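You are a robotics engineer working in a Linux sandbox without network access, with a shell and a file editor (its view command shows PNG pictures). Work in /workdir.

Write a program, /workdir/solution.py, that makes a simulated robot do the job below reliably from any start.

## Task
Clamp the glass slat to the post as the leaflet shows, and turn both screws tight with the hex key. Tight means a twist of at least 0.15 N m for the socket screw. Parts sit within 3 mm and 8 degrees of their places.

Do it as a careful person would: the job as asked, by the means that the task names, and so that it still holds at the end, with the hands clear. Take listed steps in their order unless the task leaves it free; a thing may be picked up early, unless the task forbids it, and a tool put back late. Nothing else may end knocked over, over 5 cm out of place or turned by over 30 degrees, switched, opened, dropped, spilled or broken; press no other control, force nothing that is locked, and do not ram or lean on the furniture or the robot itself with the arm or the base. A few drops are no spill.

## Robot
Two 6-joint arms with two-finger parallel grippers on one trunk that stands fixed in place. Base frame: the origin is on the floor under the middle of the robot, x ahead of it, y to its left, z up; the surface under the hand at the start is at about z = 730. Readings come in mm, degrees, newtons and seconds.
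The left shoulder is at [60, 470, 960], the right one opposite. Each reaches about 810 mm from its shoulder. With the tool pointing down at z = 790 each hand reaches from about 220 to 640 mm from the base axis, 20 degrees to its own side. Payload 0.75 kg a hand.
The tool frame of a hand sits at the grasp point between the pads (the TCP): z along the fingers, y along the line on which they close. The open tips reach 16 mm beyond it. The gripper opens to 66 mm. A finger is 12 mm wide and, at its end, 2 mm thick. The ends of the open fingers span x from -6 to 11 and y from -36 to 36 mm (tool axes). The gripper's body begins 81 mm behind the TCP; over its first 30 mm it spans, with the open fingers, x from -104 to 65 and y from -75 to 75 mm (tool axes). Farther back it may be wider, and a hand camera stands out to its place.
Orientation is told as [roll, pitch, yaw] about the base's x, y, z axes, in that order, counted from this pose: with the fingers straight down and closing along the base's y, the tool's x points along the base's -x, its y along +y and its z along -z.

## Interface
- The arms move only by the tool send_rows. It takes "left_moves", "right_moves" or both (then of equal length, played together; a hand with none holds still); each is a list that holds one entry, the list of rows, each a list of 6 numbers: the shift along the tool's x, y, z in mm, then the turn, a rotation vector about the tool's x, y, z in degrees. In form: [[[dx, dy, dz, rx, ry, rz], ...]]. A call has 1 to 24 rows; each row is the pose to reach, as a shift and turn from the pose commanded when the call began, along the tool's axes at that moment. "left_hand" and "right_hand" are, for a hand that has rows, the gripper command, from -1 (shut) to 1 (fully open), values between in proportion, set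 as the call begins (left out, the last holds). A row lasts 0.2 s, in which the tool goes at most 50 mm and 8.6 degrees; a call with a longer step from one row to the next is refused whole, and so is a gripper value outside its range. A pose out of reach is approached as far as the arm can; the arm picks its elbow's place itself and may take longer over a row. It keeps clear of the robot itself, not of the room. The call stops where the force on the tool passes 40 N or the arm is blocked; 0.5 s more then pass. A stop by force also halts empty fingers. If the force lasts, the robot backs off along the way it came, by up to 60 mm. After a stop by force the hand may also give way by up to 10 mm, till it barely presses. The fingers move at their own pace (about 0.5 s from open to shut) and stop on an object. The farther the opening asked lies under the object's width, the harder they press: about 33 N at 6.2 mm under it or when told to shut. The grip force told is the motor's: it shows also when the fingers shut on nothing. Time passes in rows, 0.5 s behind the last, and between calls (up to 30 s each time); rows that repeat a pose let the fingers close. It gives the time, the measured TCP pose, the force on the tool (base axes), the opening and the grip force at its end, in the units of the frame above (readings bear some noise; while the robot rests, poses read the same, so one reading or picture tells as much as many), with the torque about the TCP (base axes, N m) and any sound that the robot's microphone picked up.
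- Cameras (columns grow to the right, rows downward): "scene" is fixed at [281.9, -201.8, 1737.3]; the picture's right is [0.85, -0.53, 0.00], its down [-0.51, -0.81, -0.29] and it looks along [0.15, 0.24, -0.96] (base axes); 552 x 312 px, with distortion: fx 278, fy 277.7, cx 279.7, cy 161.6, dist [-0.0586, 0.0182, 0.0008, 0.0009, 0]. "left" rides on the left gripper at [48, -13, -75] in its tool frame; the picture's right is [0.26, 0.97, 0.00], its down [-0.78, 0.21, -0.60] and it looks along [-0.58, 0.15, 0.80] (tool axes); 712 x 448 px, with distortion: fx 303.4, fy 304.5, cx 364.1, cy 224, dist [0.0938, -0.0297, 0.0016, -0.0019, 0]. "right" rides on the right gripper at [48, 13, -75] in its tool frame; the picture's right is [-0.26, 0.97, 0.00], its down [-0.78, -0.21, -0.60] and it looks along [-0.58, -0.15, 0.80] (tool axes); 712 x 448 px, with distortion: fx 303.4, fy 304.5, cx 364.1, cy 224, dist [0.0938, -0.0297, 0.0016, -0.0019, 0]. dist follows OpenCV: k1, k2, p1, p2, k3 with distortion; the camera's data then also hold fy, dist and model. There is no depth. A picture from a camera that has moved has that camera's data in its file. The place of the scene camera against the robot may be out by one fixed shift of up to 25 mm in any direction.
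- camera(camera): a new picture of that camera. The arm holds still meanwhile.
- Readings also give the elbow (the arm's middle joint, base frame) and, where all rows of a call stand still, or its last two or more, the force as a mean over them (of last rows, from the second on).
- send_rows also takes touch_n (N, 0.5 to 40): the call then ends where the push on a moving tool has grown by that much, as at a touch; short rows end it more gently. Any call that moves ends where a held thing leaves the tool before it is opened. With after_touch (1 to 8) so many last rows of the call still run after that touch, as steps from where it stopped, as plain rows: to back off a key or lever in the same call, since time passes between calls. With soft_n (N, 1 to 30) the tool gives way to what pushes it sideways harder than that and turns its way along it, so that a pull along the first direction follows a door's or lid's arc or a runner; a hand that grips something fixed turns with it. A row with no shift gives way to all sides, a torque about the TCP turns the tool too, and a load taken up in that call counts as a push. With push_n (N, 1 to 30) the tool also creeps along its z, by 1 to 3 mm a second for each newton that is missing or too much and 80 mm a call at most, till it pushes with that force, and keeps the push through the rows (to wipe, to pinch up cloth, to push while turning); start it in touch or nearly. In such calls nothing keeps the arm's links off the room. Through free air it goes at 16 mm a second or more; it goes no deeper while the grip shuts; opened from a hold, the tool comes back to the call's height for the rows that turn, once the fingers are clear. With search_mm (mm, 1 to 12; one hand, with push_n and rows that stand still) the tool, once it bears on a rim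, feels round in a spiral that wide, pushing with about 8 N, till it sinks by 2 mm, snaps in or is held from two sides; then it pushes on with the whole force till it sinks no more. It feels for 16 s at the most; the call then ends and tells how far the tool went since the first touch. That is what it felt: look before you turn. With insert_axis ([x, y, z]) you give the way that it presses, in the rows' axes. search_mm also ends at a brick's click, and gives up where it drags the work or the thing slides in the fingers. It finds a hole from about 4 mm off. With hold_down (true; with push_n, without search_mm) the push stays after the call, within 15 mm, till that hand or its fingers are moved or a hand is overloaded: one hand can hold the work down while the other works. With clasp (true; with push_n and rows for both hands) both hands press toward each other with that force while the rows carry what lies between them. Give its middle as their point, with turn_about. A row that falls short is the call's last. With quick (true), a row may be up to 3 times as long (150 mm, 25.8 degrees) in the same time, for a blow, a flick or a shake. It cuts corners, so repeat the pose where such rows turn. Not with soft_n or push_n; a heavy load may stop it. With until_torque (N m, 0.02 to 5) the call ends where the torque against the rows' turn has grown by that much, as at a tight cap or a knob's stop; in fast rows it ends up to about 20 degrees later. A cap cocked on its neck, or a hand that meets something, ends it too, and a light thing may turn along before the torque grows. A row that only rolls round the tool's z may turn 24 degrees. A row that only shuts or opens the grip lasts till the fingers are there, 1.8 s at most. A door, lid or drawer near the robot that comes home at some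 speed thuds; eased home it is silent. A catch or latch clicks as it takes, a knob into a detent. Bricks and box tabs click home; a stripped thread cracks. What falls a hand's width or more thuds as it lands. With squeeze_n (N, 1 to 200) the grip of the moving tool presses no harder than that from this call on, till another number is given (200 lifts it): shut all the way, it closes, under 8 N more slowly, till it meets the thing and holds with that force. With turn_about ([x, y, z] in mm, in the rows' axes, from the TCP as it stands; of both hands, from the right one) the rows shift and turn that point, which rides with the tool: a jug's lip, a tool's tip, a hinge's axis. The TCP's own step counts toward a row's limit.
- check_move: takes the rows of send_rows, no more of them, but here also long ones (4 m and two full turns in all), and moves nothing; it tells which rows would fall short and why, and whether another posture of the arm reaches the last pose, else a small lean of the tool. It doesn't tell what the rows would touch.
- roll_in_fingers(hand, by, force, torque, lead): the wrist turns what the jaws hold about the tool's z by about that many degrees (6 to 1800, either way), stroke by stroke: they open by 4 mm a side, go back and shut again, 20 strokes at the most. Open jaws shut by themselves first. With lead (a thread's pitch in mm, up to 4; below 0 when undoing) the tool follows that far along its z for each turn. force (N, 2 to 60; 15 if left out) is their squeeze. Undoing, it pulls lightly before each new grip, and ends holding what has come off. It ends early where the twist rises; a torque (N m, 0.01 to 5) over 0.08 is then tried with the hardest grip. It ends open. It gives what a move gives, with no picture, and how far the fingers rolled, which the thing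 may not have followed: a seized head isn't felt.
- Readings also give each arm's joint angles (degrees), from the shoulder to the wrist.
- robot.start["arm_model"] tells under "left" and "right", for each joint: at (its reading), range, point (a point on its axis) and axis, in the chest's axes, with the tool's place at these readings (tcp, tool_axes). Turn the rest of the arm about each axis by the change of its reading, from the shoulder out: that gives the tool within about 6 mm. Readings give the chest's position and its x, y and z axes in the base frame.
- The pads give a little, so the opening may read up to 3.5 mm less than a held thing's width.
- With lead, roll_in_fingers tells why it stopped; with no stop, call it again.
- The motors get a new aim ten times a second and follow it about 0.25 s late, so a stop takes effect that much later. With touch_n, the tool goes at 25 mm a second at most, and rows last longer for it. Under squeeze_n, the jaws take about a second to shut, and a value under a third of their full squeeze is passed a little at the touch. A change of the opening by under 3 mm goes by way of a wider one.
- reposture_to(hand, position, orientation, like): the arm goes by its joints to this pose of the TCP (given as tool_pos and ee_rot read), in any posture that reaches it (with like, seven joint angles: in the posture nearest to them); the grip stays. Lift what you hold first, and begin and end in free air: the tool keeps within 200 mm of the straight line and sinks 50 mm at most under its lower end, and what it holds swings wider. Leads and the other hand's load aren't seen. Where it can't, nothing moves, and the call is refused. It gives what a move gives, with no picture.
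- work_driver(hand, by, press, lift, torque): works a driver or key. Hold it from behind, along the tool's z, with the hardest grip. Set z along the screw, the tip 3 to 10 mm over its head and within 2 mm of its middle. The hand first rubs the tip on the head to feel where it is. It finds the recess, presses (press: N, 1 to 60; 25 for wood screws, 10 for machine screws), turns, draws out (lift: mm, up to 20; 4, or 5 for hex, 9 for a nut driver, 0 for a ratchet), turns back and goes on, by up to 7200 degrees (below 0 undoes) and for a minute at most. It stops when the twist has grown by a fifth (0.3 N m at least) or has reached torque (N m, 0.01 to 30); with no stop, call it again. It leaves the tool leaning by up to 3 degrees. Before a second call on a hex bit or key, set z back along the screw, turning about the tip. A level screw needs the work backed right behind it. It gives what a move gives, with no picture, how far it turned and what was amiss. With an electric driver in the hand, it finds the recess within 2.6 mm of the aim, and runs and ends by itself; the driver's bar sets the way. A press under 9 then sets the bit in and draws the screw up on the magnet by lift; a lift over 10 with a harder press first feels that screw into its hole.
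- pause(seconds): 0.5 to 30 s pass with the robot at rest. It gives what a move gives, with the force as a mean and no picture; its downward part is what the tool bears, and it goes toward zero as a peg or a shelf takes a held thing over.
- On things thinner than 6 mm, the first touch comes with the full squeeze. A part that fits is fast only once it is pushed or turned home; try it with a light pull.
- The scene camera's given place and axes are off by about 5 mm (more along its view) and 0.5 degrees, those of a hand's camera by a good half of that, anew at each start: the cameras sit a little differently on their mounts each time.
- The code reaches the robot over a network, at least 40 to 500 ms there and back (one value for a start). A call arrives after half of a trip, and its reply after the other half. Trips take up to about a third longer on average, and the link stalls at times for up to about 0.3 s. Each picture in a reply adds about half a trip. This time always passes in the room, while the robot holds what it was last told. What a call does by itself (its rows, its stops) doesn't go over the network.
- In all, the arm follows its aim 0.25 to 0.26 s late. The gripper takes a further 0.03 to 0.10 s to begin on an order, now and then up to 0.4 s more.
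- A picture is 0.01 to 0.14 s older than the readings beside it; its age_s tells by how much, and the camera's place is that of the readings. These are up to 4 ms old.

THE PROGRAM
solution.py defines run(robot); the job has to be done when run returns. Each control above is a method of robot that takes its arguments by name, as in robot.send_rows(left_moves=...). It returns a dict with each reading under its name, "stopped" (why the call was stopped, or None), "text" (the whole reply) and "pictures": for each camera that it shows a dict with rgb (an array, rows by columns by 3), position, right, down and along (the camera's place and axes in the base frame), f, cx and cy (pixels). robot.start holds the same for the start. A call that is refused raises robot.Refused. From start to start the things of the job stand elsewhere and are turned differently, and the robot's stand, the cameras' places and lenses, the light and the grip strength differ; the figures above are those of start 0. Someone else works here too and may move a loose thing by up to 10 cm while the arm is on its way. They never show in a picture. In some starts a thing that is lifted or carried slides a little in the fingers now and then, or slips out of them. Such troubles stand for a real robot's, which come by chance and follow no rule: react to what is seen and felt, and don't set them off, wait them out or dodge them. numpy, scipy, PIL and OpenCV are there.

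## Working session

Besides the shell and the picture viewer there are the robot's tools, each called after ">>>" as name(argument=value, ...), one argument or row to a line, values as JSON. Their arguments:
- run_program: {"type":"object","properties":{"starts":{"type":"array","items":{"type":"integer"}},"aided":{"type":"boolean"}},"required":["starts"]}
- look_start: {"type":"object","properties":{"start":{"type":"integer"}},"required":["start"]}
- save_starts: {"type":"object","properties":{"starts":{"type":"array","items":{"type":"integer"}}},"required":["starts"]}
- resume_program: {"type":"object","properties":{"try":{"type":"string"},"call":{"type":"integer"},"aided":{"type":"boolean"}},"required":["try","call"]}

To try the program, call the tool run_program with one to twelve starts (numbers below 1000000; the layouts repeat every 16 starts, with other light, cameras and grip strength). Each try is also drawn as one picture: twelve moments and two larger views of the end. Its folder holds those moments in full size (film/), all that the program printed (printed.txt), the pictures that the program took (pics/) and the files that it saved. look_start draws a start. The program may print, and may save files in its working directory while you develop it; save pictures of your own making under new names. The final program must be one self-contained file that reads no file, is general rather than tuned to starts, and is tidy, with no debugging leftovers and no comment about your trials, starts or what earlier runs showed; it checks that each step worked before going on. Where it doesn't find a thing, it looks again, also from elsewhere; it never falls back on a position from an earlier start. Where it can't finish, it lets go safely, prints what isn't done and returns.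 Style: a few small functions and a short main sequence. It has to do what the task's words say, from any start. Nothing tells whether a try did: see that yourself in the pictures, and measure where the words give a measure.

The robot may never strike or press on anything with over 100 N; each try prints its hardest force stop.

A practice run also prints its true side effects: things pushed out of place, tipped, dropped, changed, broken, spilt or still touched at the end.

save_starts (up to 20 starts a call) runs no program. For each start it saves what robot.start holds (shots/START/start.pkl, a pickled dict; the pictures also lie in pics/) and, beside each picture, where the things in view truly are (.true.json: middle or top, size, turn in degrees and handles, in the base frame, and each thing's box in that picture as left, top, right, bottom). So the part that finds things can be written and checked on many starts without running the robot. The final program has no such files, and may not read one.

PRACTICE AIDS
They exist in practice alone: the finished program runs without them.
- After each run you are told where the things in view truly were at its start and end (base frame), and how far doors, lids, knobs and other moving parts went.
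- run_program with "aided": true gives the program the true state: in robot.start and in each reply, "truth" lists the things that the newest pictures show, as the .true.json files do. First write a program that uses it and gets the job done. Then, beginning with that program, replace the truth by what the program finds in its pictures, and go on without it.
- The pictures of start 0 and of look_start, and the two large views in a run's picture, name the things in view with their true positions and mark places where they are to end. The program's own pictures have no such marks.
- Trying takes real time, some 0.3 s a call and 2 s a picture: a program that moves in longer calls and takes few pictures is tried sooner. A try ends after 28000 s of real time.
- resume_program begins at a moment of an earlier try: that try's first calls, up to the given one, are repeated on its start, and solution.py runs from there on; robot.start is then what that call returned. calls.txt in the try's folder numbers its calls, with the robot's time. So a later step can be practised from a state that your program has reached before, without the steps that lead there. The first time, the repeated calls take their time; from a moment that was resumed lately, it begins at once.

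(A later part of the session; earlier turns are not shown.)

>>> run_program(
  starts=[41,44,46,47,48,49,50,51,53,54,55,61],
  aided=true,
)

```text
start 41: the program ran to its end; ended at 1485 s after 828 calls; force stops 0; side effects: none; picture: runs/044_start41/film.png
truly, at the start (base frame, mm): clamp post middle [417.0, -74.0, 762.0], turned 83.0 degrees; glass slat middle [458.0, 175.0, 758.0], turned 0.0 degrees; safety pin middle [478.0, -217.0, 754.0], turned -13.0 degrees; rubber pad middle [388.0, 275.0, 753.0], turned -90.0 degrees; clamp cover middle [600.0, 342.0, 751.0], turned -112.0 degrees; rubber pad middle [458.0, 275.0, 753.0], turned -90.0 degrees; clamp cover middle [730.0, 238.0, 746.0], turned 62.0 degrees; socket screw middle [426.0, -228.0, 759.0], turned 36.0 degrees; socket screw middle [451.0, -377.0, 759.0], turned 17.0 degrees; hex key middle [573.0, -290.0, 796.0], turned -90.0 degrees; cream job board middle [513.0, -40.0, 758.0], turned -90.0 degrees; clamping jig middle [583.0, -40.0, 759.0], turned -90.0 degrees
truly, at the end (base frame, mm): clamp post middle [599.0, -37.0, 780.0], turned -90.0 degrees; glass slat middle [549.0, -36.0, 780.0], turned -90.0 degrees; clamp cover middle [577.0, -99.0, 790.0], turned -86.0 degrees; clamp cover middle [577.0, 25.0, 790.0], turned -91.0 degrees; socket screw middle [595.0, 25.0, 791.0], turned 112.0 degrees; hex key middle [572.0, -290.0, 796.0], turned -92.0 degrees; cloth middle [602.0, -611.0, 741.0]

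start 44: the program ran to its end; ended at 1802 s after 939 calls; force stops 0; side effects: none; picture: runs/044_start44/film.png
truly, at the start (base frame, mm): clamp post middle [413.0, -38.0, 762.0], turned 86.0 degrees; glass slat middle [458.0, 125.0, 758.0], turned 0.0 degrees; safety pin middle [333.0, -111.0, 754.0], turned -5.0 degrees; rubber pad middle [388.0, 225.0, 753.0], turned -90.0 degrees; clamp cover middle [716.0, 206.0, 749.0], turned 80.0 degrees; safety pin middle [397.0, -442.0, 754.0], turned 96.0 degrees; rubber pad middle [458.0, 225.0, 753.0], turned -90.0 degrees; clamp cover middle [685.0, 304.0, 751.0], turned 63.0 degrees; socket screw middle [467.0, -417.0, 759.0], turned 28.0 degrees; socket screw middle [364.0, -306.0, 759.0], turned -176.0 degrees; cream job board middle [513.0, -90.0, 758.0], turned -90.0 degrees; hex key middle [573.0, -340.0, 796.0], turned -90.0 degrees; clamping jig middle [583.0, -90.0, 759.0], turned -90.0 degrees
truly, at the end (base frame, mm): clamp post middle [598.0, -91.0, 780.0], turned -90.0 degrees; glass slat middle [548.0, -90.0, 780.0], turned -90.0 degrees; clamp cover middle [576.0, -31.0, 790.0], turned -90.0 degrees; clamp cover middle [576.0, -153.0, 790.0], turned -90.0 degrees; hex key middle [570.0, -341.0, 796.0], turned -92.0 degrees; cloth middle [602.0, -661.0, 741.0]

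start 46: the program ran to its end; ended at 1567 s after 879 calls; force stops 0; side effects: none; picture: runs/044_start46/film.png
truly, at the start (base frame, mm): clamp post middle [402.0, 10.0, 762.0], turned -90.0 degrees; glass slat middle [458.0, 225.0, 758.0], turned 0.0 degrees; safety pin middle [323.0, -87.0, 754.0], turned 62.0 degrees; rubber pad middle [388.0, 325.0, 753.0], turned -90.0 degrees; clamp cover middle [655.0, 256.0, 751.0], turned 12.0 degrees; rubber pad middle [458.0, 325.0, 753.0], turned -90.0 degrees; clamp cover middle [647.0, 350.0, 751.0], turned 57.0 degrees; socket screw middle [409.0, -256.0, 759.0], turned -143.0 degrees; socket screw middle [331.0, -370.0, 759.0], turned -113.0 degrees; hex key middle [573.0, -240.0, 796.0], turned -90.0 degrees; cream job board middle [513.0, 10.0, 758.0], turned -90.0 degrees; clamping jig middle [583.0, 10.0, 759.0], turned -90.0 degrees
truly, at the end (base frame, mm): clamp post middle [598.0, 13.0, 780.0], turned -90.0 degrees; glass slat middle [549.0, 12.0, 780.0], turned -90.0 degrees; clamp cover middle [576.0, -49.0, 790.0], turned -87.0 degrees; clamp cover middle [576.0, 74.0, 790.0], turned -91.0 degrees; socket screw middle [594.0, -49.0, 791.0], turned -110.0 degrees; socket screw middle [594.0, 75.0, 791.0], turned -42.0 degrees; hex key middle [572.0, -242.0, 796.0], turned -92.0 degrees; cloth middle [602.0, -561.0, 741.0]

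start 47: the program ran to its end; ended at 1516 s after 865 calls; force stops 0; side effects: none; picture: runs/044_start47/film.png
truly, at the start (base frame, mm): clamp post middle [349.0, -167.0, 762.0], turned 94.0 degrees; glass slat middle [408.0, 75.0, 758.0], turned 0.0 degrees; rubber pad middle [338.0, 175.0, 753.0], turned -90.0 degrees; clamp cover middle [567.0, 84.0, 751.0], turned 115.0 degrees; safety pin middle [405.0, -488.0, 754.0], turned 79.0 degrees; rubber pad middle [408.0, 175.0, 753.0], turned -90.0 degrees; clamp cover middle [595.0, 240.0, 751.0], turned 158.0 degrees; socket screw middle [455.0, -323.0, 759.0], turned -162.0 degrees; socket screw middle [391.0, -432.0, 759.0], turned 100.0 degrees; hex key middle [523.0, -390.0, 796.0], turned -90.0 degrees; cream job board middle [463.0, -140.0, 758.0], turned -90.0 degrees; clamping jig middle [533.0, -140.0, 759.0], turned -90.0 degrees; cloth middle [552.0, -711.0, 741.0]
truly, at the end (base frame, mm): clamp post middle [547.0, -138.0, 780.0], turned -90.0 degrees; glass slat middle [499.0, -138.0, 780.0], turned -90.0 degrees; clamp cover middle [526.0, -199.0, 790.0], turned -86.0 degrees; clamp cover middle [526.0, -76.0, 790.0], turned -87.0 degrees; hex key middle [519.0, -391.0, 796.0], turned -90.0 degrees; cloth middle [552.0, -711.0, 741.0]

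start 48: the program ran to its end; ended at 1881 s after 1001 calls; force stops 0; side effects: none; picture: runs/044_start48/film.png
truly, at the start (base frame, mm): clamp post middle [352.0, 10.0, 762.0], turned -90.0 degrees; glass slat middle [408.0, 225.0, 758.0], turned 0.0 degrees; safety pin middle [373.0, -194.0, 754.0], turned 137.0 degrees; rubber pad middle [338.0, 325.0, 753.0], turned -90.0 degrees; clamp cover middle [495.0, 373.0, 751.0], turned 139.0 degrees; safety pin middle [298.0, -214.0, 754.0], turned 16.0 degrees; rubber pad middle [408.0, 325.0, 753.0], turned -90.0 degrees; clamp cover middle [406.0, 393.0, 751.0], turned -45.0 degrees; socket screw middle [412.0, -358.0, 759.0], turned 58.0 degrees; socket screw middle [420.0, -183.0, 759.0], turned -8.0 degrees; cream job board middle [463.0, 10.0, 758.0], turned -90.0 degrees; clamping jig middle [533.0, 10.0, 759.0], turned -90.0 degrees; hex key middle [523.0, -240.0, 796.0], turned -90.0 degrees
truly, at the end (base frame, mm): clamp post middle [550.0, 13.0, 780.0], turned -90.0 degrees; glass slat middle [501.0, 11.0, 780.0], turned -90.0 degrees; clamp cover middle [529.0, -50.0, 790.0], turned -84.0 degrees; clamp cover middle [529.0, 74.0, 790.0], turned -90.0 degrees; socket screw middle [546.0, 75.0, 791.0], turned 154.0 degrees; socket screw middle [547.0, -49.0, 791.0], turned 52.0 degrees; cloth middle [552.0, -561.0, 741.0]; hex key middle [524.0, -235.0, 796.0], turned -90.0 degrees

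start 49: the program ran to its end; ended at 2338 s after 1207 calls; force stops 0; side effects: none; picture: runs/044_start49/film.png
truly, at the start (base frame, mm): clamp post middle [352.0, -40.0, 762.0], turned -90.0 degrees; glass slat middle [408.0, 175.0, 758.0], turned 0.0 degrees; safety pin middle [267.0, -338.0, 754.0], turned 43.0 degrees; rubber pad middle [338.0, 275.0, 753.0], turned -90.0 degrees; clamp cover middle [504.0, 357.0, 751.0], turned 106.0 degrees; safety pin middle [404.0, -254.0, 754.0], turned 76.0 degrees; rubber pad middle [408.0, 275.0, 753.0], turned -90.0 degrees; clamp cover middle [615.0, 308.0, 751.0], turned 69.0 degrees; socket screw middle [423.0, -225.0, 759.0], turned -92.0 degrees; socket screw middle [313.0, -332.0, 759.0], turned -79.0 degrees; hex key middle [523.0, -290.0, 796.0], turned -90.0 degrees; cream job board middle [463.0, -40.0, 758.0], turned -90.0 degrees; clamping jig middle [533.0, -40.0, 759.0], turned -90.0 degrees
truly, at the end (base frame, mm): clamp post middle [542.0, -37.0, 780.0], turned -92.0 degrees; glass slat middle [492.0, -36.0, 780.0], turned -93.0 degrees; clamp cover middle [523.0, 27.0, 790.0], turned -93.0 degrees; clamp cover middle [517.0, -98.0, 790.0], turned -87.0 degrees; socket screw middle [535.0, -98.0, 791.0], turned -84.0 degrees; hex key middle [525.0, -282.0, 796.0], turned -91.0 degrees; cloth middle [552.0, -611.0, 741.0]

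start 50: the program ran to its end; ended at 1679 s after 926 calls; force stops 0; side effects: none; picture: runs/044_start50/film.png
truly, at the start (base frame, mm): clamp post middle [335.0, -53.0, 762.0], turned 103.0 degrees; glass slat middle [408.0, 175.0, 758.0], turned 0.0 degrees; safety pin middle [422.0, -233.0, 754.0], turned -81.0 degrees; rubber pad middle [338.0, 275.0, 753.0], turned -90.0 degrees; clamp cover middle [506.0, 291.0, 751.0], turned -131.0 degrees; safety pin middle [368.0, -375.0, 754.0], turned -53.0 degrees; rubber pad middle [408.0, 275.0, 753.0], turned -90.0 degrees; clamp cover middle [625.0, 214.0, 751.0], turned 171.0 degrees; socket screw middle [465.0, -270.0, 759.0], turned 153.0 degrees; socket screw middle [293.0, -419.0, 759.0], turned 77.0 degrees; cream job board middle [463.0, -40.0, 758.0], turned -90.0 degrees; hex key middle [523.0, -290.0, 796.0], turned -90.0 degrees; clamping jig middle [533.0, -40.0, 759.0], turned -90.0 degrees
truly, at the end (base frame, mm): clamp post middle [548.0, -38.0, 780.0], turned -90.0 degrees; glass slat middle [499.0, -37.0, 780.0], turned -90.0 degrees; clamp cover middle [527.0, 24.0, 790.0], turned -89.0 degrees; clamp cover middle [527.0, -100.0, 790.0], turned -86.0 degrees; hex key middle [522.0, -285.0, 796.0], turned -93.0 degrees; cloth middle [552.0, -611.0, 741.0]

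start 51: the program ran to its end; ended at 1829 s after 908 calls; force stops 0; side effects: none; picture: runs/044_start51/film.png
truly, at the start (base frame, mm): clamp post middle [402.0, 10.0, 762.0], turned -90.0 degrees; glass slat middle [458.0, 225.0, 758.0], turned 0.0 degrees; safety pin middle [393.0, -163.0, 754.0], turned 66.0 degrees; rubber pad middle [388.0, 325.0, 753.0], turned -90.0 degrees; clamp cover middle [724.0, 283.0, 746.0], turned -84.0 degrees; safety pin middle [322.0, -215.0, 754.0], turned 119.0 degrees; rubber pad middle [458.0, 325.0, 753.0], turned -90.0 degrees; clamp cover middle [566.0, 403.0, 751.0], turned 119.0 degrees; socket screw middle [455.0, -189.0, 759.0], turned -16.0 degrees; socket screw middle [328.0, -373.0, 759.0], turned -121.0 degrees; hex key middle [573.0, -240.0, 796.0], turned -90.0 degrees; cream job board middle [513.0, 10.0, 758.0], turned -90.0 degrees; clamping jig middle [583.0, 10.0, 759.0], turned -90.0 degrees
truly, at the end (base frame, mm): clamp post middle [599.0, 13.0, 780.0], turned -90.0 degrees; glass slat middle [551.0, 13.0, 780.0], turned -90.0 degrees; clamp cover middle [577.0, 74.0, 790.0], turned -87.0 degrees; clamp cover middle [579.0, -48.0, 790.0], turned -88.0 degrees; socket screw middle [596.0, -49.0, 791.0], turned 4.0 degrees; socket screw middle [595.0, 75.0, 791.0], turned -87.0 degrees; cloth middle [602.0, -561.0, 741.0]; hex key middle [575.0, -238.0, 796.0], turned -90.0 degrees

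start 53: the program ran to its end; ended at 1371 s after 768 calls; force stops 0; side effects: none; picture: runs/044_start53/film.png
truly, at the start (base frame, mm): clamp post middle [402.0, 10.0, 762.0], turned -90.0 degrees; glass slat middle [458.0, 225.0, 758.0], turned 0.0 degrees; safety pin middle [321.0, -347.0, 754.0], turned 115.0 degrees; rubber pad middle [388.0, 325.0, 753.0], turned -90.0 degrees; clamp cover middle [627.0, 222.0, 751.0], turned -153.0 degrees; safety pin middle [416.0, -208.0, 754.0], turned -9.0 degrees; rubber pad middle [458.0, 325.0, 753.0], turned -90.0 degrees; clamp cover middle [628.0, 391.0, 751.0], turned -78.0 degrees; socket screw middle [358.0, -321.0, 759.0], turned -4.0 degrees; hex key middle [573.0, -240.0, 796.0], turned -90.0 degrees; cream job board middle [513.0, 10.0, 758.0], turned -90.0 degrees; clamping jig middle [583.0, 10.0, 759.0], turned -90.0 degrees
truly, at the end (base frame, mm): clamp post middle [598.0, 14.0, 780.0], turned -89.0 degrees; glass slat middle [548.0, 15.0, 780.0], turned -89.0 degrees; clamp cover middle [576.0, 76.0, 790.0], turned -85.0 degrees; clamp cover middle [578.0, -47.0, 790.0], turned -90.0 degrees; socket screw middle [593.0, 76.0, 791.0], turned 78.0 degrees; socket screw middle [595.0, -48.0, 791.0], turned 81.0 degrees; cloth middle [602.0, -561.0, 741.0]; hex key middle [575.0, -235.0, 796.0], turned -90.0 degrees

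start 54: the program ran to its end; ended at 1585 s after 886 calls; force stops 0; side effects: none; picture: runs/044_start54/film.png
truly, at the start (base frame, mm): clamp post middle [398.0, -5.0, 762.0], turned 76.0 degrees; glass slat middle [458.0, 275.0, 758.0], turned 0.0 degrees; rubber pad middle [388.0, 375.0, 753.0], turned -90.0 degrees; clamp cover middle [392.0, 458.0, 751.0], turned 131.0 degrees; rubber pad middle [458.0, 375.0, 753.0], turned -90.0 degrees; clamp cover middle [678.0, 451.0, 751.0], turned -3.0 degrees; socket screw middle [494.0, -147.0, 759.0], turned -88.0 degrees; socket screw middle [336.0, -203.0, 759.0], turned -131.0 degrees; cream job board middle [513.0, 60.0, 758.0], turned -90.0 degrees; hex key middle [573.0, -190.0, 796.0], turned -90.0 degrees; clamping jig middle [583.0, 60.0, 759.0], turned -90.0 degrees
truly, at the end (base frame, mm): clamp post middle [599.0, 62.0, 780.0], turned -90.0 degrees; glass slat middle [550.0, 61.0, 780.0], turned -90.0 degrees; clamp cover middle [578.0, 124.0, 790.0], turned -85.0 degrees; clamp cover middle [578.0, 1.0, 790.0], turned -87.0 degrees; socket screw middle [595.0, 0.0, 791.0], turned -11.0 degrees; socket screw middle [596.0, 124.0, 791.0], turned -66.0 degrees; cloth middle [602.0, -511.0, 741.0]; hex key middle [572.0, -187.0, 796.0], turned -89.0 degrees

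start 55: the program ran to its end; ended at 1662 s after 835 calls; force stops 0; side effects: none; picture: runs/044_start55/film.png
truly, at the start (base frame, mm): clamp post middle [352.0, -40.0, 762.0], turned -90.0 degrees; glass slat middle [408.0, 175.0, 758.0], turned 0.0 degrees; safety pin middle [385.0, -275.0, 754.0], turned 104.0 degrees; rubber pad middle [338.0, 275.0, 753.0], turned -90.0 degrees; clamp cover middle [632.0, 197.0, 751.0], turned 116.0 degrees; safety pin middle [281.0, -393.0, 754.0], turned 111.0 degrees; rubber pad middle [408.0, 275.0, 753.0], turned -90.0 degrees; clamp cover middle [396.0, 358.0, 751.0], turned -168.0 degrees; socket screw middle [431.0, -271.0, 759.0], turned 95.0 degrees; socket screw middle [357.0, -203.0, 759.0], turned -86.0 degrees; cream job board middle [463.0, -40.0, 758.0], turned -90.0 degrees; clamping jig middle [533.0, -40.0, 759.0], turned -90.0 degrees; hex key middle [523.0, -290.0, 796.0], turned -90.0 degrees
truly, at the end (base frame, mm): clamp post middle [549.0, -41.0, 780.0], turned -90.0 degrees; glass slat middle [500.0, -42.0, 780.0], turned -90.0 degrees; clamp cover middle [527.0, -102.0, 790.0], turned -87.0 degrees; clamp cover middle [528.0, 21.0, 790.0], turned -85.0 degrees; socket screw middle [545.0, -103.0, 791.0], turned 133.0 degrees; hex key middle [523.0, -289.0, 796.0], turned -90.0 degrees; cloth middle [552.0, -611.0, 741.0]

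start 61: the program ran to its end; ended at 1528 s after 857 calls; force stops 0; side effects: none; picture: runs/044_start61/film.png
truly, at the start (base frame, mm): clamp post middle [402.0, -40.0, 762.0], turned -90.0 degrees; glass slat middle [458.0, 175.0, 758.0], turned 0.0 degrees; safety pin middle [443.0, -310.0, 754.0], turned -169.0 degrees; rubber pad middle [388.0, 275.0, 753.0], turned -90.0 degrees; clamp cover middle [676.0, 247.0, 751.0], turned 161.0 degrees; safety pin middle [434.0, -340.0, 754.0], turned -13.0 degrees; rubber pad middle [458.0, 275.0, 753.0], turned -90.0 degrees; clamp cover middle [691.0, 349.0, 751.0], turned 81.0 degrees; socket screw middle [388.0, -401.0, 759.0], turned 139.0 degrees; cream job board middle [513.0, -40.0, 758.0], turned -90.0 degrees; hex key middle [573.0, -290.0, 796.0], turned -90.0 degrees; clamping jig middle [583.0, -40.0, 759.0], turned -90.0 degrees
truly, at the end (base frame, mm): clamp post middle [599.0, -40.0, 780.0], turned -90.0 degrees; glass slat middle [550.0, -40.0, 780.0], turned -90.0 degrees; clamp cover middle [578.0, -101.0, 790.0], turned -90.0 degrees; clamp cover middle [577.0, 21.0, 790.0], turned -85.0 degrees; hex key middle [573.0, -291.0, 796.0], turned -90.0 degrees; cloth middle [602.0, -611.0, 741.0]
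```

```bash
cd /workdir; python3 tmp/st.py 044
```

```text
## 41 found@107: | stow1@135:g83 h81/84 h81/84 f =-0.1 ok80(1,1,0) | stow2@161:g74 h70/85 h70/84 f =-0.3 ok83(0,1,0) | slid@215: | post@244:g85 h82/83 h84/79 f =-0.7 ok85(-0,0,0) | pin1@275:g63 h67/74 h75/70 ff =-0.4 ok76(0,0,0) | pins@306:g79 h69/68 h75/60 fff =-0.7 ok83(1,-0,0) | pad1@347:g87g89 h88/80 h82/75 ffff =0.0 ok71(0,0,2) | pads@380:g88g89 h90/73 h84/67 f =-0.3 ok73(-1,-0,-1) | glass@405:g73 h73/71 h75/73 f =-0.3 ok85(1,1,-0) | cover1@440:g78 h73/74 h76/75 ff =-1.3 ok72(-1,0,-1) | covers@509:g78 h82 =-1.2 <469 no grip serves to fit the cover>g65 h75/75 h77/72 ffff =-1.1 ok72(-3,-0,-1) | screw1@576:g67 h64!/72 h47!/73 ff =0.7 t2.0 ok59(-0,-0,0)rrrr | screws@639:g67 h60!/81 h55/72 f =1.2 t3.0 ok55(-0,1,-0)rrrr | tight@755:g60g84 h78!/89/90 f T0.32 h75!/73/81 ffff T0.34 h73/68/79 f =1.3 ok84(1,-0,-0) | home@828: | 
## 44 found@119: | stow1@155:g82g80 h80/76 h77/77 ff =-0.8 ok76(1,1,0) | stow2@180:g64 h72/86 h71/82 f =-0.8 ok72(0,-0,0) | slid@239: | post@270:g86 h79/77 h83/67 ff =1.7 ok86(0,-0,0) | pin1@297:g57 h65/78 h76/72 f =0.8 ok80(0,0,0) | pins@323:g74 h76/66 h72/59 ff =0.2 ok78(1,0,0) | pad1@365:g90 h83/83 h80/71 ffff h86/82 h79/74 ff =0.2 ok86(-0,1,1) | pads@390:g91 h87/75 h81/59 f =0.5 ok77(-1,-0,-1) | glass@424:g72g67 h72/74 h71/72 f =-0.7 ok82(-3,2,-0) | cover1@462:g80 h77/85 h71/85 f =1.7 ok85(-2,-1,-2) | covers@532:g77 h85 =-0.9 <493 no grip serves to fit the cover>g71 h72/72 h70/74 f =-0.7 ok79(-3,-1,-1) | screw1@599:g59 h35/81 h36/75 ffff =-0.7 t2.0 ok65(-0,0,0)rrrr | screws@676:g54g65 h69/76 h68/77 f =0.7 t-0.0 t0.8 t2.4 ok64(-2,-0,-0)rrrr | tight@863:g36 h89/93/91 ff T0.31 h90/85/80 ffff h88/80/83 ffff h87!/81/80 ff T0.32 h79/55/74 ffff h81/66/78 f =0.3 ok88(1,-3,0) | home@939: | 
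## 46 found@99: | stow1@123:g59 h74/82 h75/73 f =-0.6 ok69(-1,-1,-0) | stow2@150:g81 h76/73 h73/70 f =-0.3 ok75(1,1,0) | slid@198: | post@226:g78 h78/79 h82/73 f =-0.8 ok83(-0,-0,-0) | pin1@250:g77 h75/75 h76/74 f =-1.1 ok89(1,-0,0) | pins@275:g70 h67/79 h69/72 f =-0.3 ok87(1,-0,0) | pad1@305:g91 h85/85 h86/68 fff =0.2 ok86(-1,1,1) | pads@335:g89 h87/77 h83/73 fff =0.1 ok81(-1,-2,0) | glass@359:g69 h77!/69 h77/60 f =-0.1 ok84(0,-0,-0) | cover1@391:g72 h74/80 h69/79 f =-0.6 ok79(-0,2,-1) | covers@421:g74 h76/80 h79/80 f =-1.1 ok90(-2,1,-1) | screw1@481:g55 h82!/76 h57/74 f =-0.4 t1.4 t2.5 ok55(-0,-0,0)rrrr | screws@549:g61 h71!/80 h65/77 f =-0.4 t3.0 ok56(-2,0,-0)rrr | tight@811:g64g56 h61/91/91 ffff h51/89/86 ff h54/93/91 fff T0.33 h59!/84/86 ffff h56!/75/75 ffff h52!/70/78 f h72!/80/80 ffff T0.33 h68!/72/75 f =0.4 ok87(0,0,-0) | home@879: | 
## 47 found@89: | stow1@115:g85 h85/86 h82/77 f =0.0 ok78(1,1,0) | stow2@140:g73 h73/86 h73/85 ff =-1.1 ok75(1,0,0) | slid@192: | post@223:g86 h80/81 h80/80 ff =-0.7 ok89(-0,1,-0) | pin1@264:g70g76g67 h63/79 h69/57 ff =-0.3 ok83(1,-0,0) | pins@296:g70 h64!/81 h57/77 ffff =-1.1 ok84(1,0,0) | pad1@326:g88 h90/81 h84/75 ff =0.2 ok81(-1,1,-0) | pads@355:g87 h87/79 h79/80 ffff =-0.1 ok77(-1,0,-0) | glass@381:g53 h65!/72 h67/73 f =-0.3 ok87(-1,-0,-0) | cover1@410:g70 h69/81 h63/86 f =-0.2 ok72(-2,1,-1) | covers@438:g72 h74/67 h71/66 f =-1.5 ok82(-1,0,-1) | screw1@505:g61 h71/73 h73/76 fff =-1.5 t2.4 ok56(-0,-1,0)rrr | screws@571:g72 h79/78 h76/75 fff =0.4 t2.3 ok63(-0,0,0)rrr | tight@793:g61 h76!/92/82 fff h72/88/82 ffff h67/83/81 ff T0.34 h71/72/73 ff h75!/73/73 ffff h73!/81/76 ffff T0.36 h74!/61/62 f =-0.1 ok77(2,-3,-0) | home@865: | 
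## 48 found@93: | stow1@123:g72 h74/74 h70/76 fff =-0.3 ok65(1,1,0) | stow2@153:g75 h78/72 h68/77 fff =-0.3 ok67(1,-0,0) | slid@207: | post@235:g76 h81!/67 h78/63 f =-2.3 ok71(-0,0,0) | pin1@263:g78 h69/73 h80/69 fff =0.1 ok76(1,-0,0) | pins@289:g79 h63/69 h65/59 ff =-0.2 ok78(0,0,0) | pad1@317:g87 h87/72 h91/68 f =0.6 ok90(-1,1,0) | pads@349:g89 h86/78 h78/65 ffff =-0.2 ok80(-1,0,0) | glass@375:g60 h72!/69 h71/72 f =1.9 ok75(2,-4,0) | cover1@408:g64 h71/73 h69/81 f =-1.1 ok66(-1,1,-1) | covers@447:g71g70 h62/73 h67/75 f =0.8 ok83(-2,-1,2) | screw1@522:g60 h67!/65 h61!/76 ffff =15.6 h60!/67 h36!/60 f =0.7 t3.4 ok63(-0,-0,-0)rrrr | screws@599:g60 h56/70 h59/70 f =-2.6 t0.0 t1.6 ok45(-0,0,0)rr | tight@928:g66g74g72 h49/80/88 ffff h73/84/82 ffff h63!/89/88 ffff h75/87/78 ff T0.39 h77/87/83 fff h75/82/80 ffff h76/78/77 ffff h72/77/81 f T0.31 h78/66/74 f =-2.5 ok88(-0,1,0) | home@1001: | 
## 49 found@93: | stow1@137:g78 h77/79 h72/85 ffff h79!/86 h78/84 ffff =-1.3 ok73(-0,-0,0) | stow2@165:g74 h77/87 h69/87 ff =-0.8 ok81(1,1,0) | slid@217: | post@244:g74 h72/72 h69/62 f =-0.6 ok70(1,0,-0) | pin1@273:g66 h70!/67 h70/62 fff =-0.2 ok83(1,0,0) | pins@300:g56 h56/67 h61/66 ff =-0.9 ok82(1,1,0) | pad1@325:g80 h81/73 h74/69 f =-0.3 ok72(-1,1,0) | pads@353:g80 h85/68 h78/67 f =-0.3 ok68(-1,-0,-0) | glass@383:g70 h70/63 h65/62 f =0.3 ok76(2,-1,-0) | cover1@415:g69 h62/66 h65/69 f =-0.8 ok70(-0,0,-2) | covers@445:g75 h63/69 h68/76 f =-1.1 ok73(-0,0,-2) | screw1@510:g68 h54/70 h60!/66 f =0.5 t2.0 ok48(-2,0,-0)rrrr | screws@567:g67 h69/68 h62/55 f =0.6 t2.1 ok43(-2,-1,-0)rrrr | tight@1070:g60 h61!/80/89 ffff h59/81/83 ffff h65/87/82 ffff h61/87/85 ffff h66!/88/87 ffff h52/88/89 ffff h56!/85/88 f h67!/79/70 ff T0.40 h61/53/57 ffff h74!/69/62 ff =-0.4 ok81(0,1,0)rg65g64 h64!/89/87 ffff h73!/79/84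 fff h74/83/80 fff h71/89/87 ff T0.41 h65!/56/63 f =0.1 ok88(-0,1,-0) | home@1207: <1121 in the slide> <1145 in the slide> <1171 in the slide> <1195 in the slide> | 
## 50 found@87: | stow1@116:g63 h79!/78 h75/77 f =-0.4 ok75(-0,-1,-0) | stow2@161:g75 h79/75 h74/79 ffff h71!/76 h73/78 ff =1.0 ok70(1,0,0) | slid@212: | post@241:g88 h78!/76 h82/65 ff =0.8 ok87(-1,0,0) | pin1@276:g73 h75/76 h74/73 fff =0.1 ok74(1,-0,0) | pins@300:g69 h70/71 h75/61 f =0.2 ok82(1,-0,0) | pad1@326:g90 h88/81 h82/80 f =-0.0 ok83(-1,0,1) | pads@357:g91 h87/78 h80/68 ff =0.1 ok79(1,1,-0) | glass@383:g78 h72/73 h73/71 f =-0.1 ok84(1,1,-0) | cover1@431:g65 <392 l; the commanded pose is now the measured one>g65 h72/80 h74/81 f =-0.4 ok75(0,-1,-1) | covers@458:g74 h70/70 h77/74 f =-0.6 ok74(1,-0,-1) | screw1@536:g61g67 h80/74 h55!/85 f =-0.3 t0.9 t1.0 t1.8 ok70(0,0,-0)rrr | screws@594:g69 h77!/75 h70/65 ffff =-1.2 t2.0 ok63(-0,0,0)rrrr | tight@852:g72 h57/72/85 fff h59/87/85 fff T0.30 h56/82/81 ffff h71!/84/84 ff h74!/79/70 ffff T0.30 h78/66/66 ffff =40.6 h62!/83/78 ffff h32!/72/76 f =3.5 ok87(-1,-1,0) | home@926: | 
## 51 found@127: | stow1@157:g79 h82/77 h82/80 fff =-0.3 ok77(0,1,0) | stow2@184:g81 h79/83 h78/81 f =-1.1 ok80(-0,-1,-0) | slid@235: | post@263:g73 h80/64 h79/64 f =-1.1 ok65(0,1,-0) | pin1@294:g56 h62!/65 h59/63 ff =-1.5 ok76(-1,1,0) | pins@319:g40 h54/57 h59/55 f =-2.5 ok68(-1,-1,0) | pad1@344:g83 h81/69 h74/69 f =0.3 ok75(-1,1,0) | pads@374:g86 h83/62 h70/64 f =-0.8 ok72(-1,1,-0) | glass@413:g56g65 h68/59 h69/49 f =2.5 ok49(3,-1,0) | cover1@454:g55g55 h67/78 h64/59 f =0.6 ok78(-0,2,-0) | covers@524:g75g75 h78 =0.1 <484 no grip serves to fit the cover>g61 h70/75 h73/68 f =-1.0 ok70(0,-1,-1) | screw1@587:g61 h66/65 h51/63 f =0.1 t3.4 ok49(-2,-1,-0)rrrr | screws@672:g43g45g59 h67/66 h47/67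 f =-1.2 t2.7 ok42(-2,-1,-0)rrrr | tight@838:g69 h61!/89/85 ff h57/86/86 ff T0.41 h70!/83/82 ff h70/83/85 fff T0.32 h65!/59/67 f =0.6 ok75(-0,-1,0) | home@908: | 
## 53 found@93: | stow1@130:g63 h66/88 h71!/83 ffff =-0.8 ok74(1,1,0) | stow2@158:g78 h79/88 h78/82 ff =-0.4 ok80(1,1,0) | slid@205: | post@233:g76 h83!/71 h81/0 f =-1.1 ok75(-1,1,-0) | pin1@259:g71 h66/71 h63/69 ff =-0.1 ok75(-0,-0,0) | pins@288:g56 h67/69 h67/59 ff =-1.7 ok84(1,0,0) | pad1@311:g85 h85/76 h75/71 f =0.2 ok80(-1,0,1) | pads@342:g87 h86/73 h74/65 ff =-0.4 ok81(-0,0,1) | glass@366:g57 h62/70 h61/67 f =0.6 ok81(1,-0,-0) | cover1@419:g72 h72/71 h73/72 ffff h69/64 h71/75 fff =-0.9 ok71(-2,1,-1) | covers@454:g65 h73/71 h76/69 fff =-1.1 ok76(0,1,-1) | screw1@511:g65 h66!/66 h53/74 f =0.5 t2.1 ok62(-2,-0,-0)rrrr | screws@577:g57g61 h52/73 h51/68 f =0.3 t3.4 ok50(-2,-0,-0)rrrr | tight@728:g55g49g70 h61/91/91 ffff h62/93/93 ff T0.35 h59/79/79 ff T0.33 h64/64/77 f =-2.4 ok76(3,-2,-0) | home@768: | 
## 54 found@99: | stow1@130:g72 h72/74 h73/71 ff =0.1 ok68(1,0,0) | stow2@155:g71 h72/70 h73/68 f =-0.6 ok70(1,-1,-0) | slid@203: | post@232:g80 h73/70 h74/73 f =-0.6 ok77(1,-0,0) | pin1@263:g75 h72/66 h71!/61 fff =-0.7 ok71(-0,-0,0) | pins@290:g73 h64/67 h68/57 ff =-0.7 ok81(1,1,0) | pad1@318:g84 h73/65 h72/64 ff =-0.1 ok70(-1,1,1) | pads@359:g86g87 h80/64 h74/64 ffff =-0.4 ok72(-1,-0,0) | glass@399:g66 h68/62 h68/56 f =6.0 h66!/67 h67/54 f =-0.9 ok74(1,0,-0) | cover1@437:g70 h78/56 h73/60 f =-0.7 ok65(0,0,-1) | covers@502:g46 h83 =-0.6 <461 no grip serves to fit the cover>g63 h63/65 h61/68 f =0.5 ok57(-0,-1,2) | screw1@560:g60 h70/75 h60/66 f =-0.7 t2.0 ok50(-0,-0,-0)rrrr | screws@621:g70 h81/62 h56/67 f =-2.8 t2.8 ok51(-2,-1,-0)rrrr | tight@818:g70 h48!/82/86 ffff h51!/78/86 ffff h75!/76/78 ff T0.32 h77!/72/74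 ff h70!/65/71 ff T0.50 h69!/56/64 f =0.6 ok86(2,2,0) | home@886: | 
## 55 found@93: | stow1@117:g74 h73/83 h70/86 f =-0.2 ok75(-0,-0,0) | stow2@146:g79g76 h75/88 h72/88 f =-0.1 ok78(1,1,0) | slid@197: | post@227:g74 h80/74 h78/0 f =-0.2 ok73(0,1,-0) | pin1@264:g73g76 h77/73 h80/70 ff =-1.0 ok79(1,1,0) | pins@293:g70 h69!/69 h64!/64 fff =-0.5 ok83(1,-0,0) | pad1@324:g87 h83/79 h78/75 fff =0.2 ok82(-1,1,0) | pads@350:g90 h86/73 h77/74 ff =0.2 ok80(-1,-1,1) | glass@378:g63 h68/74 h67/70 ff =0.5 ok76(1,-0,-0) | cover1@409:g64 h72/69 h70/73 ff =-0.5 ok68(-2,-1,-1) | covers@440:g68 h78/65 h80/75 fff =-1.8 ok72(-1,-1,-1) | screw1@505:g64 h65!/73 h50/67 ff =-0.2 t1.4 t1.6 ok54(0,0,0)rrrr | screws@563:g70 h81!/77 h56/72 f =0.0 t2.2 ok56(0,1,-0)rrrr | tight@761:g72 h69!/90/89 ffff h65!/92/73 ffff h59!/91/93 f h66!/88/89 fff T0.33 h56/84/80 f T0.35 h66!/61/68 ff =-1.8 ok81(0,-1,0) | home@835: | 
## 61 found@81: | stow1@110:g82 h84/87 h83/87 f =0.5 ok79(1,0,0) | stow2@136:g76 h77/89 h73/87 f =-0.3 ok80(-1,-1,-0) | slid@186: | post@215:g80 h72/70 h69/64 f =0.7 ok77(-0,0,-0) | pin1@246:g74 h71/72 h83/71 fff =-0.6 ok80(1,0,0) | pins@277:g71 h62/68 h70/62 ff =-0.5 ok76(0,0,0) | pad1@310:g86 h84/75 h77/71 ff =0.4 ok62(-0,-1,2) | pads@338:g89 h86/73 h76/66 f =-0.2 ok75(-1,1,-1) | glass@361:g68 h72/70 h74/68 f =-0.3 ok83(-1,0,-0) | cover1@386:g65 h71/69 h70/73 f =-1.1 ok74(-0,-0,-1) | covers@419:g86 h79/62 h81/53 f =-0.9 ok77(-1,-1,-2) | screw1@474:g62 h67!/70 h61/69 f =-1.1 t1.8 ok60(-0,-0,-0)rrrr | screws@536:g53 h71/72 h47/73 f =1.2 t1.8 ok49(-0,-0,-0)rrr | tight@786:g54 h69!/91/91 ffff h60/94/87 ffff h68/93/89 ffff T0.36 h72!/85/87 f h56/83/84 ffff h74!/88/88 ff T0.34 h73!/56/65 f =12.2 h70/56/64 f =0.6 ok67(-3,3,0) | home@857: | 
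```

```bash
cd /workdir; cat tmp/keyst.py; python3 tmp/keyst.py 044 | cut -c1-220; cat tmp/logrobot.py
```

```text
import sys,glob,pickle,re,numpy as np
run=int(sys.argv[1])
for d in sorted(glob.glob('/workdir/runs/%03d_start*'%run),key=lambda d:int(d.split('start')[1])):
    L=open(d+'/dbg.txt').read().split('\n'); f=open(d+'/log.pk','rb'); K={}; S={}; key=None; sc=[]
    while True:
        try: n,name,k,o=pickle.load(f)
        except EOFError: break
        for t in o.get('truth') or []:
            if t['name']=='hex key': key=t
        s=[t for t in o.get('truth') or [] if 'screw' in t['name']]
        if s: sc=s
        K[n]=key; S[n]=sc
    out=[]; on=False
    for l in L:
        w=l.replace('[',' ').replace(']',' ').split()
        if len(w)<3 or not w[0].isdigit(): continue
        n=int(w[0])
        if w[1]=='reach' and w[2]=='key': on=True; out.append('\n  PICK t%d'%K[n]['tilt'])
        if w[1]=='reach' and w[2]!='key': on=False
        if not on: continue
        if w[1]=='hover':
            c=np.array(K[n]['centre']); s=min(S[n],key=lambda t:np.linalg.norm(t['centre']-c)) if S[n] else None
            off=c-s['centre']; out.append('| %d %s t%d '%(n,'(%d,%d)z%d'%(off[0],off[1],s['centre'][2]-790) if np.hypot(*off[:2])<20 else 'stand',K[n]['tilt']))
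        if w[1]=='feel': out[-1]+='f'; last=float(w[5]); out[-1]=re.sub(r'\{.*\}','',out[-1])+'{%.1f}'%last
        if w[1]=='!' : out[-1]+='T'
    if out: print('##',d.split('start')[1],' '.join(out))
## 41 
  PICK t3 | 677 (1,1)z1 t0 f{4.2}T | 706 (1,0)z1 t0 ffff{3.0}T | 742 stand t0 f{5.5}
## 44 
  PICK t3 | 708 (-2,0)z1 t0 ff{5.0}T | 736 (2,0)z1 t0 ffff{0.1} | 763 (1,-1)z1 t0 ffff{0.7} | 791 (1,-1)z1 t0 ff{3.4}T | 828 stand t1 ffff{-0.2} | 852 stand t0 f{8.8}
## 46 
  PICK t3 | 587 (3,-1)z1 t1 ffff{1.0} | 621 (1,-2)z2 t2 ff{4.1} | 650 (1,1)z1 t1 fff{5.4}T | 681 (0,-1)z2 t2 ffff{-0.2} | 706 (0,0)z2 t2 ffff{1.6} | 738 (-1,-1)z2 t2 f{4.8} | 760 (2,1)z1 t1 ffff{4.2}T | 798 stand t1 f{5.
## 47 
  PICK t0 | 605 (0,-1)z2 t0 fff{3.7} | 634 (2,0)z1 t0 ffff{2.1} | 661 (0,-2)z1 t0 ff{3.3}T | 691 (1,-1)z2 t0 ff{5.7} | 718 (1,-2)z1 t0 ffff{0.5} | 745 (1,0)z1 t0 ffff{4.4}T | 781 stand t0 f{7.0}
## 48 
  PICK t0 | 655 (-1,1)z1 t1 ffff{1.0} | 682 (1,2)z1 t1 ffff{1.6} | 716 (1,0)z1 t1 ffff{1.9} | 755 (1,0)z1 t1 ff{3.6}T | 785 (-1,-2)z3 t1 fff{4.4} | 814 (1,-1)z2 t0 ffff{4.8} | 842 (2,0)z2 t1 ffff{3.4} | 878 (2,0)z1 t1 f{
## 49 
  PICK t3 | 601 (1,1)z1 t0 ffff{-0.1} | 628 (0,2)z1 t0 ffff{0.5} | 652 (0,2)z2 t0 ffff{-0.3} | 680 (0,2)z2 t0 ffff{0.3} | 705 (0,3)z2 t1 ffff{0.1} | 732 (1,1)z2 t1 ffff{0.4} | 758 (0,2)z2 t0 f{3.4} | 785 (1,-1)z1 t0 ff{4
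  PICK t0 | 941 (1,2)z1 t0 ffff{10.1} | 971 (2,3)z1 t0 fff{4.5} | 999 (2,2)z1 t0 fff{10.8} | 1026 (1,-1)z1 t0 ff{8.6}T | 1059 stand t0 f{8.7}
## 50 
  PICK t0 | 629 (1,-1)z2 t1 fff{5.2} | 658 (2,3)z1 t1 fff{6.1}T | 695 (2,4)z1 t1 ffff{1.1} | 719 (1,0)z1 t1 ff{3.6} | 746 (1,-1)z1 t1 ffff{3.3}T | 785 stand t4 ffff{3.6} | 815 stand t5 ffff{-3.6} | 838 stand t1 f{9.6}
## 51 
  PICK t3 | 706 (0,0)z1 t0 ff{5.3} | 736 (0,1)z1 t1 ff{4.1}T | 765 (1,0)z2 t1 ff{4.3} | 791 (0,1)z1 t0 fff{5.1}T | 824 stand t1 f{7.9}
## 53 
  PICK t3 | 619 (0,1)z1 t0 ffff{1.2} | 646 (1,0)z1 t0 ff{4.4}T | 684 (1,-1)z1 t0 ff{6.6}T | 715 stand t0 f{5.2}
## 54 
  PICK t3 | 655 (1,0)z1 t1 ffff{1.4} | 687 (0,-4)z1 t2 ffff{3.8} | 719 (0,0)z1 t1 ff{4.2}T | 750 (1,-1)z1 t1 ff{4.3} | 774 (0,0)z1 t1 ff{5.1}T | 806 stand t0 f{6.4}
## 55 
  PICK t3 | 597 (-1,2)z1 t0 ffff{0.4} | 623 (2,2)z1 t0 ffff{2.8} | 658 (2,2)z1 t0 f{4.6} | 680 (1,2)z1 t0 fff{3.7}T | 713 (1,0)z1 t0 f{4.1}T | 746 stand t0 ff{7.5}
## 61 
  PICK t3 | 563 (0,0)z2 t0 ffff{3.4} | 596 (0,-1)z1 t0 ffff{1.3} | 622 (0,0)z1 t0 ffff{3.7}T | 659 (1,-1)z2 t0 f{3.3} | 685 (0,0)z1 t0 ffff{4.0} | 714 (1,0)z1 t0 ff{4.0}T | 745 stand t0 f{6.6} | 775 stand t0 f{8.2}
import pickle,cv2,numpy as np,io,os,devtools
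class Log:
    """dev wrapper: counts calls, streams replies to log.pk (pictures as png)"""
    def __init__(s,robot,first=0):
        s._r=robot; s.start=robot.start; s.Refused=robot.Refused; s.calls=first; s.f=open('log.pk','wb'); s.truth={}; s.put('start',{},robot.start)
        devtools.ON[0]=True; devtools.ROBOT[0]=s
    def put(s,name,k,o):
        o=dict(o)
        if o.get('pictures'): o['pictures']={c:{**p,'rgb':cv2.imencode('.jpg',np.ascontiguousarray(p['rgb']),[1,97,cv2.IMWRITE_JPEG_SAMPLING_FACTOR,cv2.IMWRITE_JPEG_SAMPLING_FACTOR_444])[1]} for c,p in o['pictures'].items()}
        pickle.dump((s.calls,name,k,o),s.f); s.f.flush()
    def __getattr__(s,name):
        if name.startswith('__'): raise AttributeError(name)
        f=getattr(s._r,name)
        def call(**k):
            o=f(**k); s.calls+=1; s.put(name,k,o); s.last=o
            if name=='send_rows' and (o['stopped'] or 'push_n' in k or 'short by' in o['text']) or name not in('send_rows','camera'): devtools.dbg('  !',name,o['stopped'],'|',' '.join(l for l in o['text'].split('\n') if not l.startswith(('left_','right_','chest','time','truth','left joints','right joints','stops so far','stopped in')))[:600])
            return o
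        return call
    def save(s,name,state):
        class P(pickle.Pickler):
            def persistent_id(_,o): return 'robot' if o is s else None
        P(open(f'state_{s.calls:04d}_{name}.pkl','wb')).dump(state)
    def load(s,path):
        class U(pickle.Unpickler):
            def persistent_load(_,i): return s
        return U(open(path,'rb')).load()
def readlog(path):
    f=open(path,'rb')
    while True:
        try: n,name,k,o=pickle.load(f)
        except EOFError: return
        for p in (o.get('pictures') or {}).values(): p['rgb']=cv2.imdecode(p['rgb'],1)
        yield n,name,k,o
```

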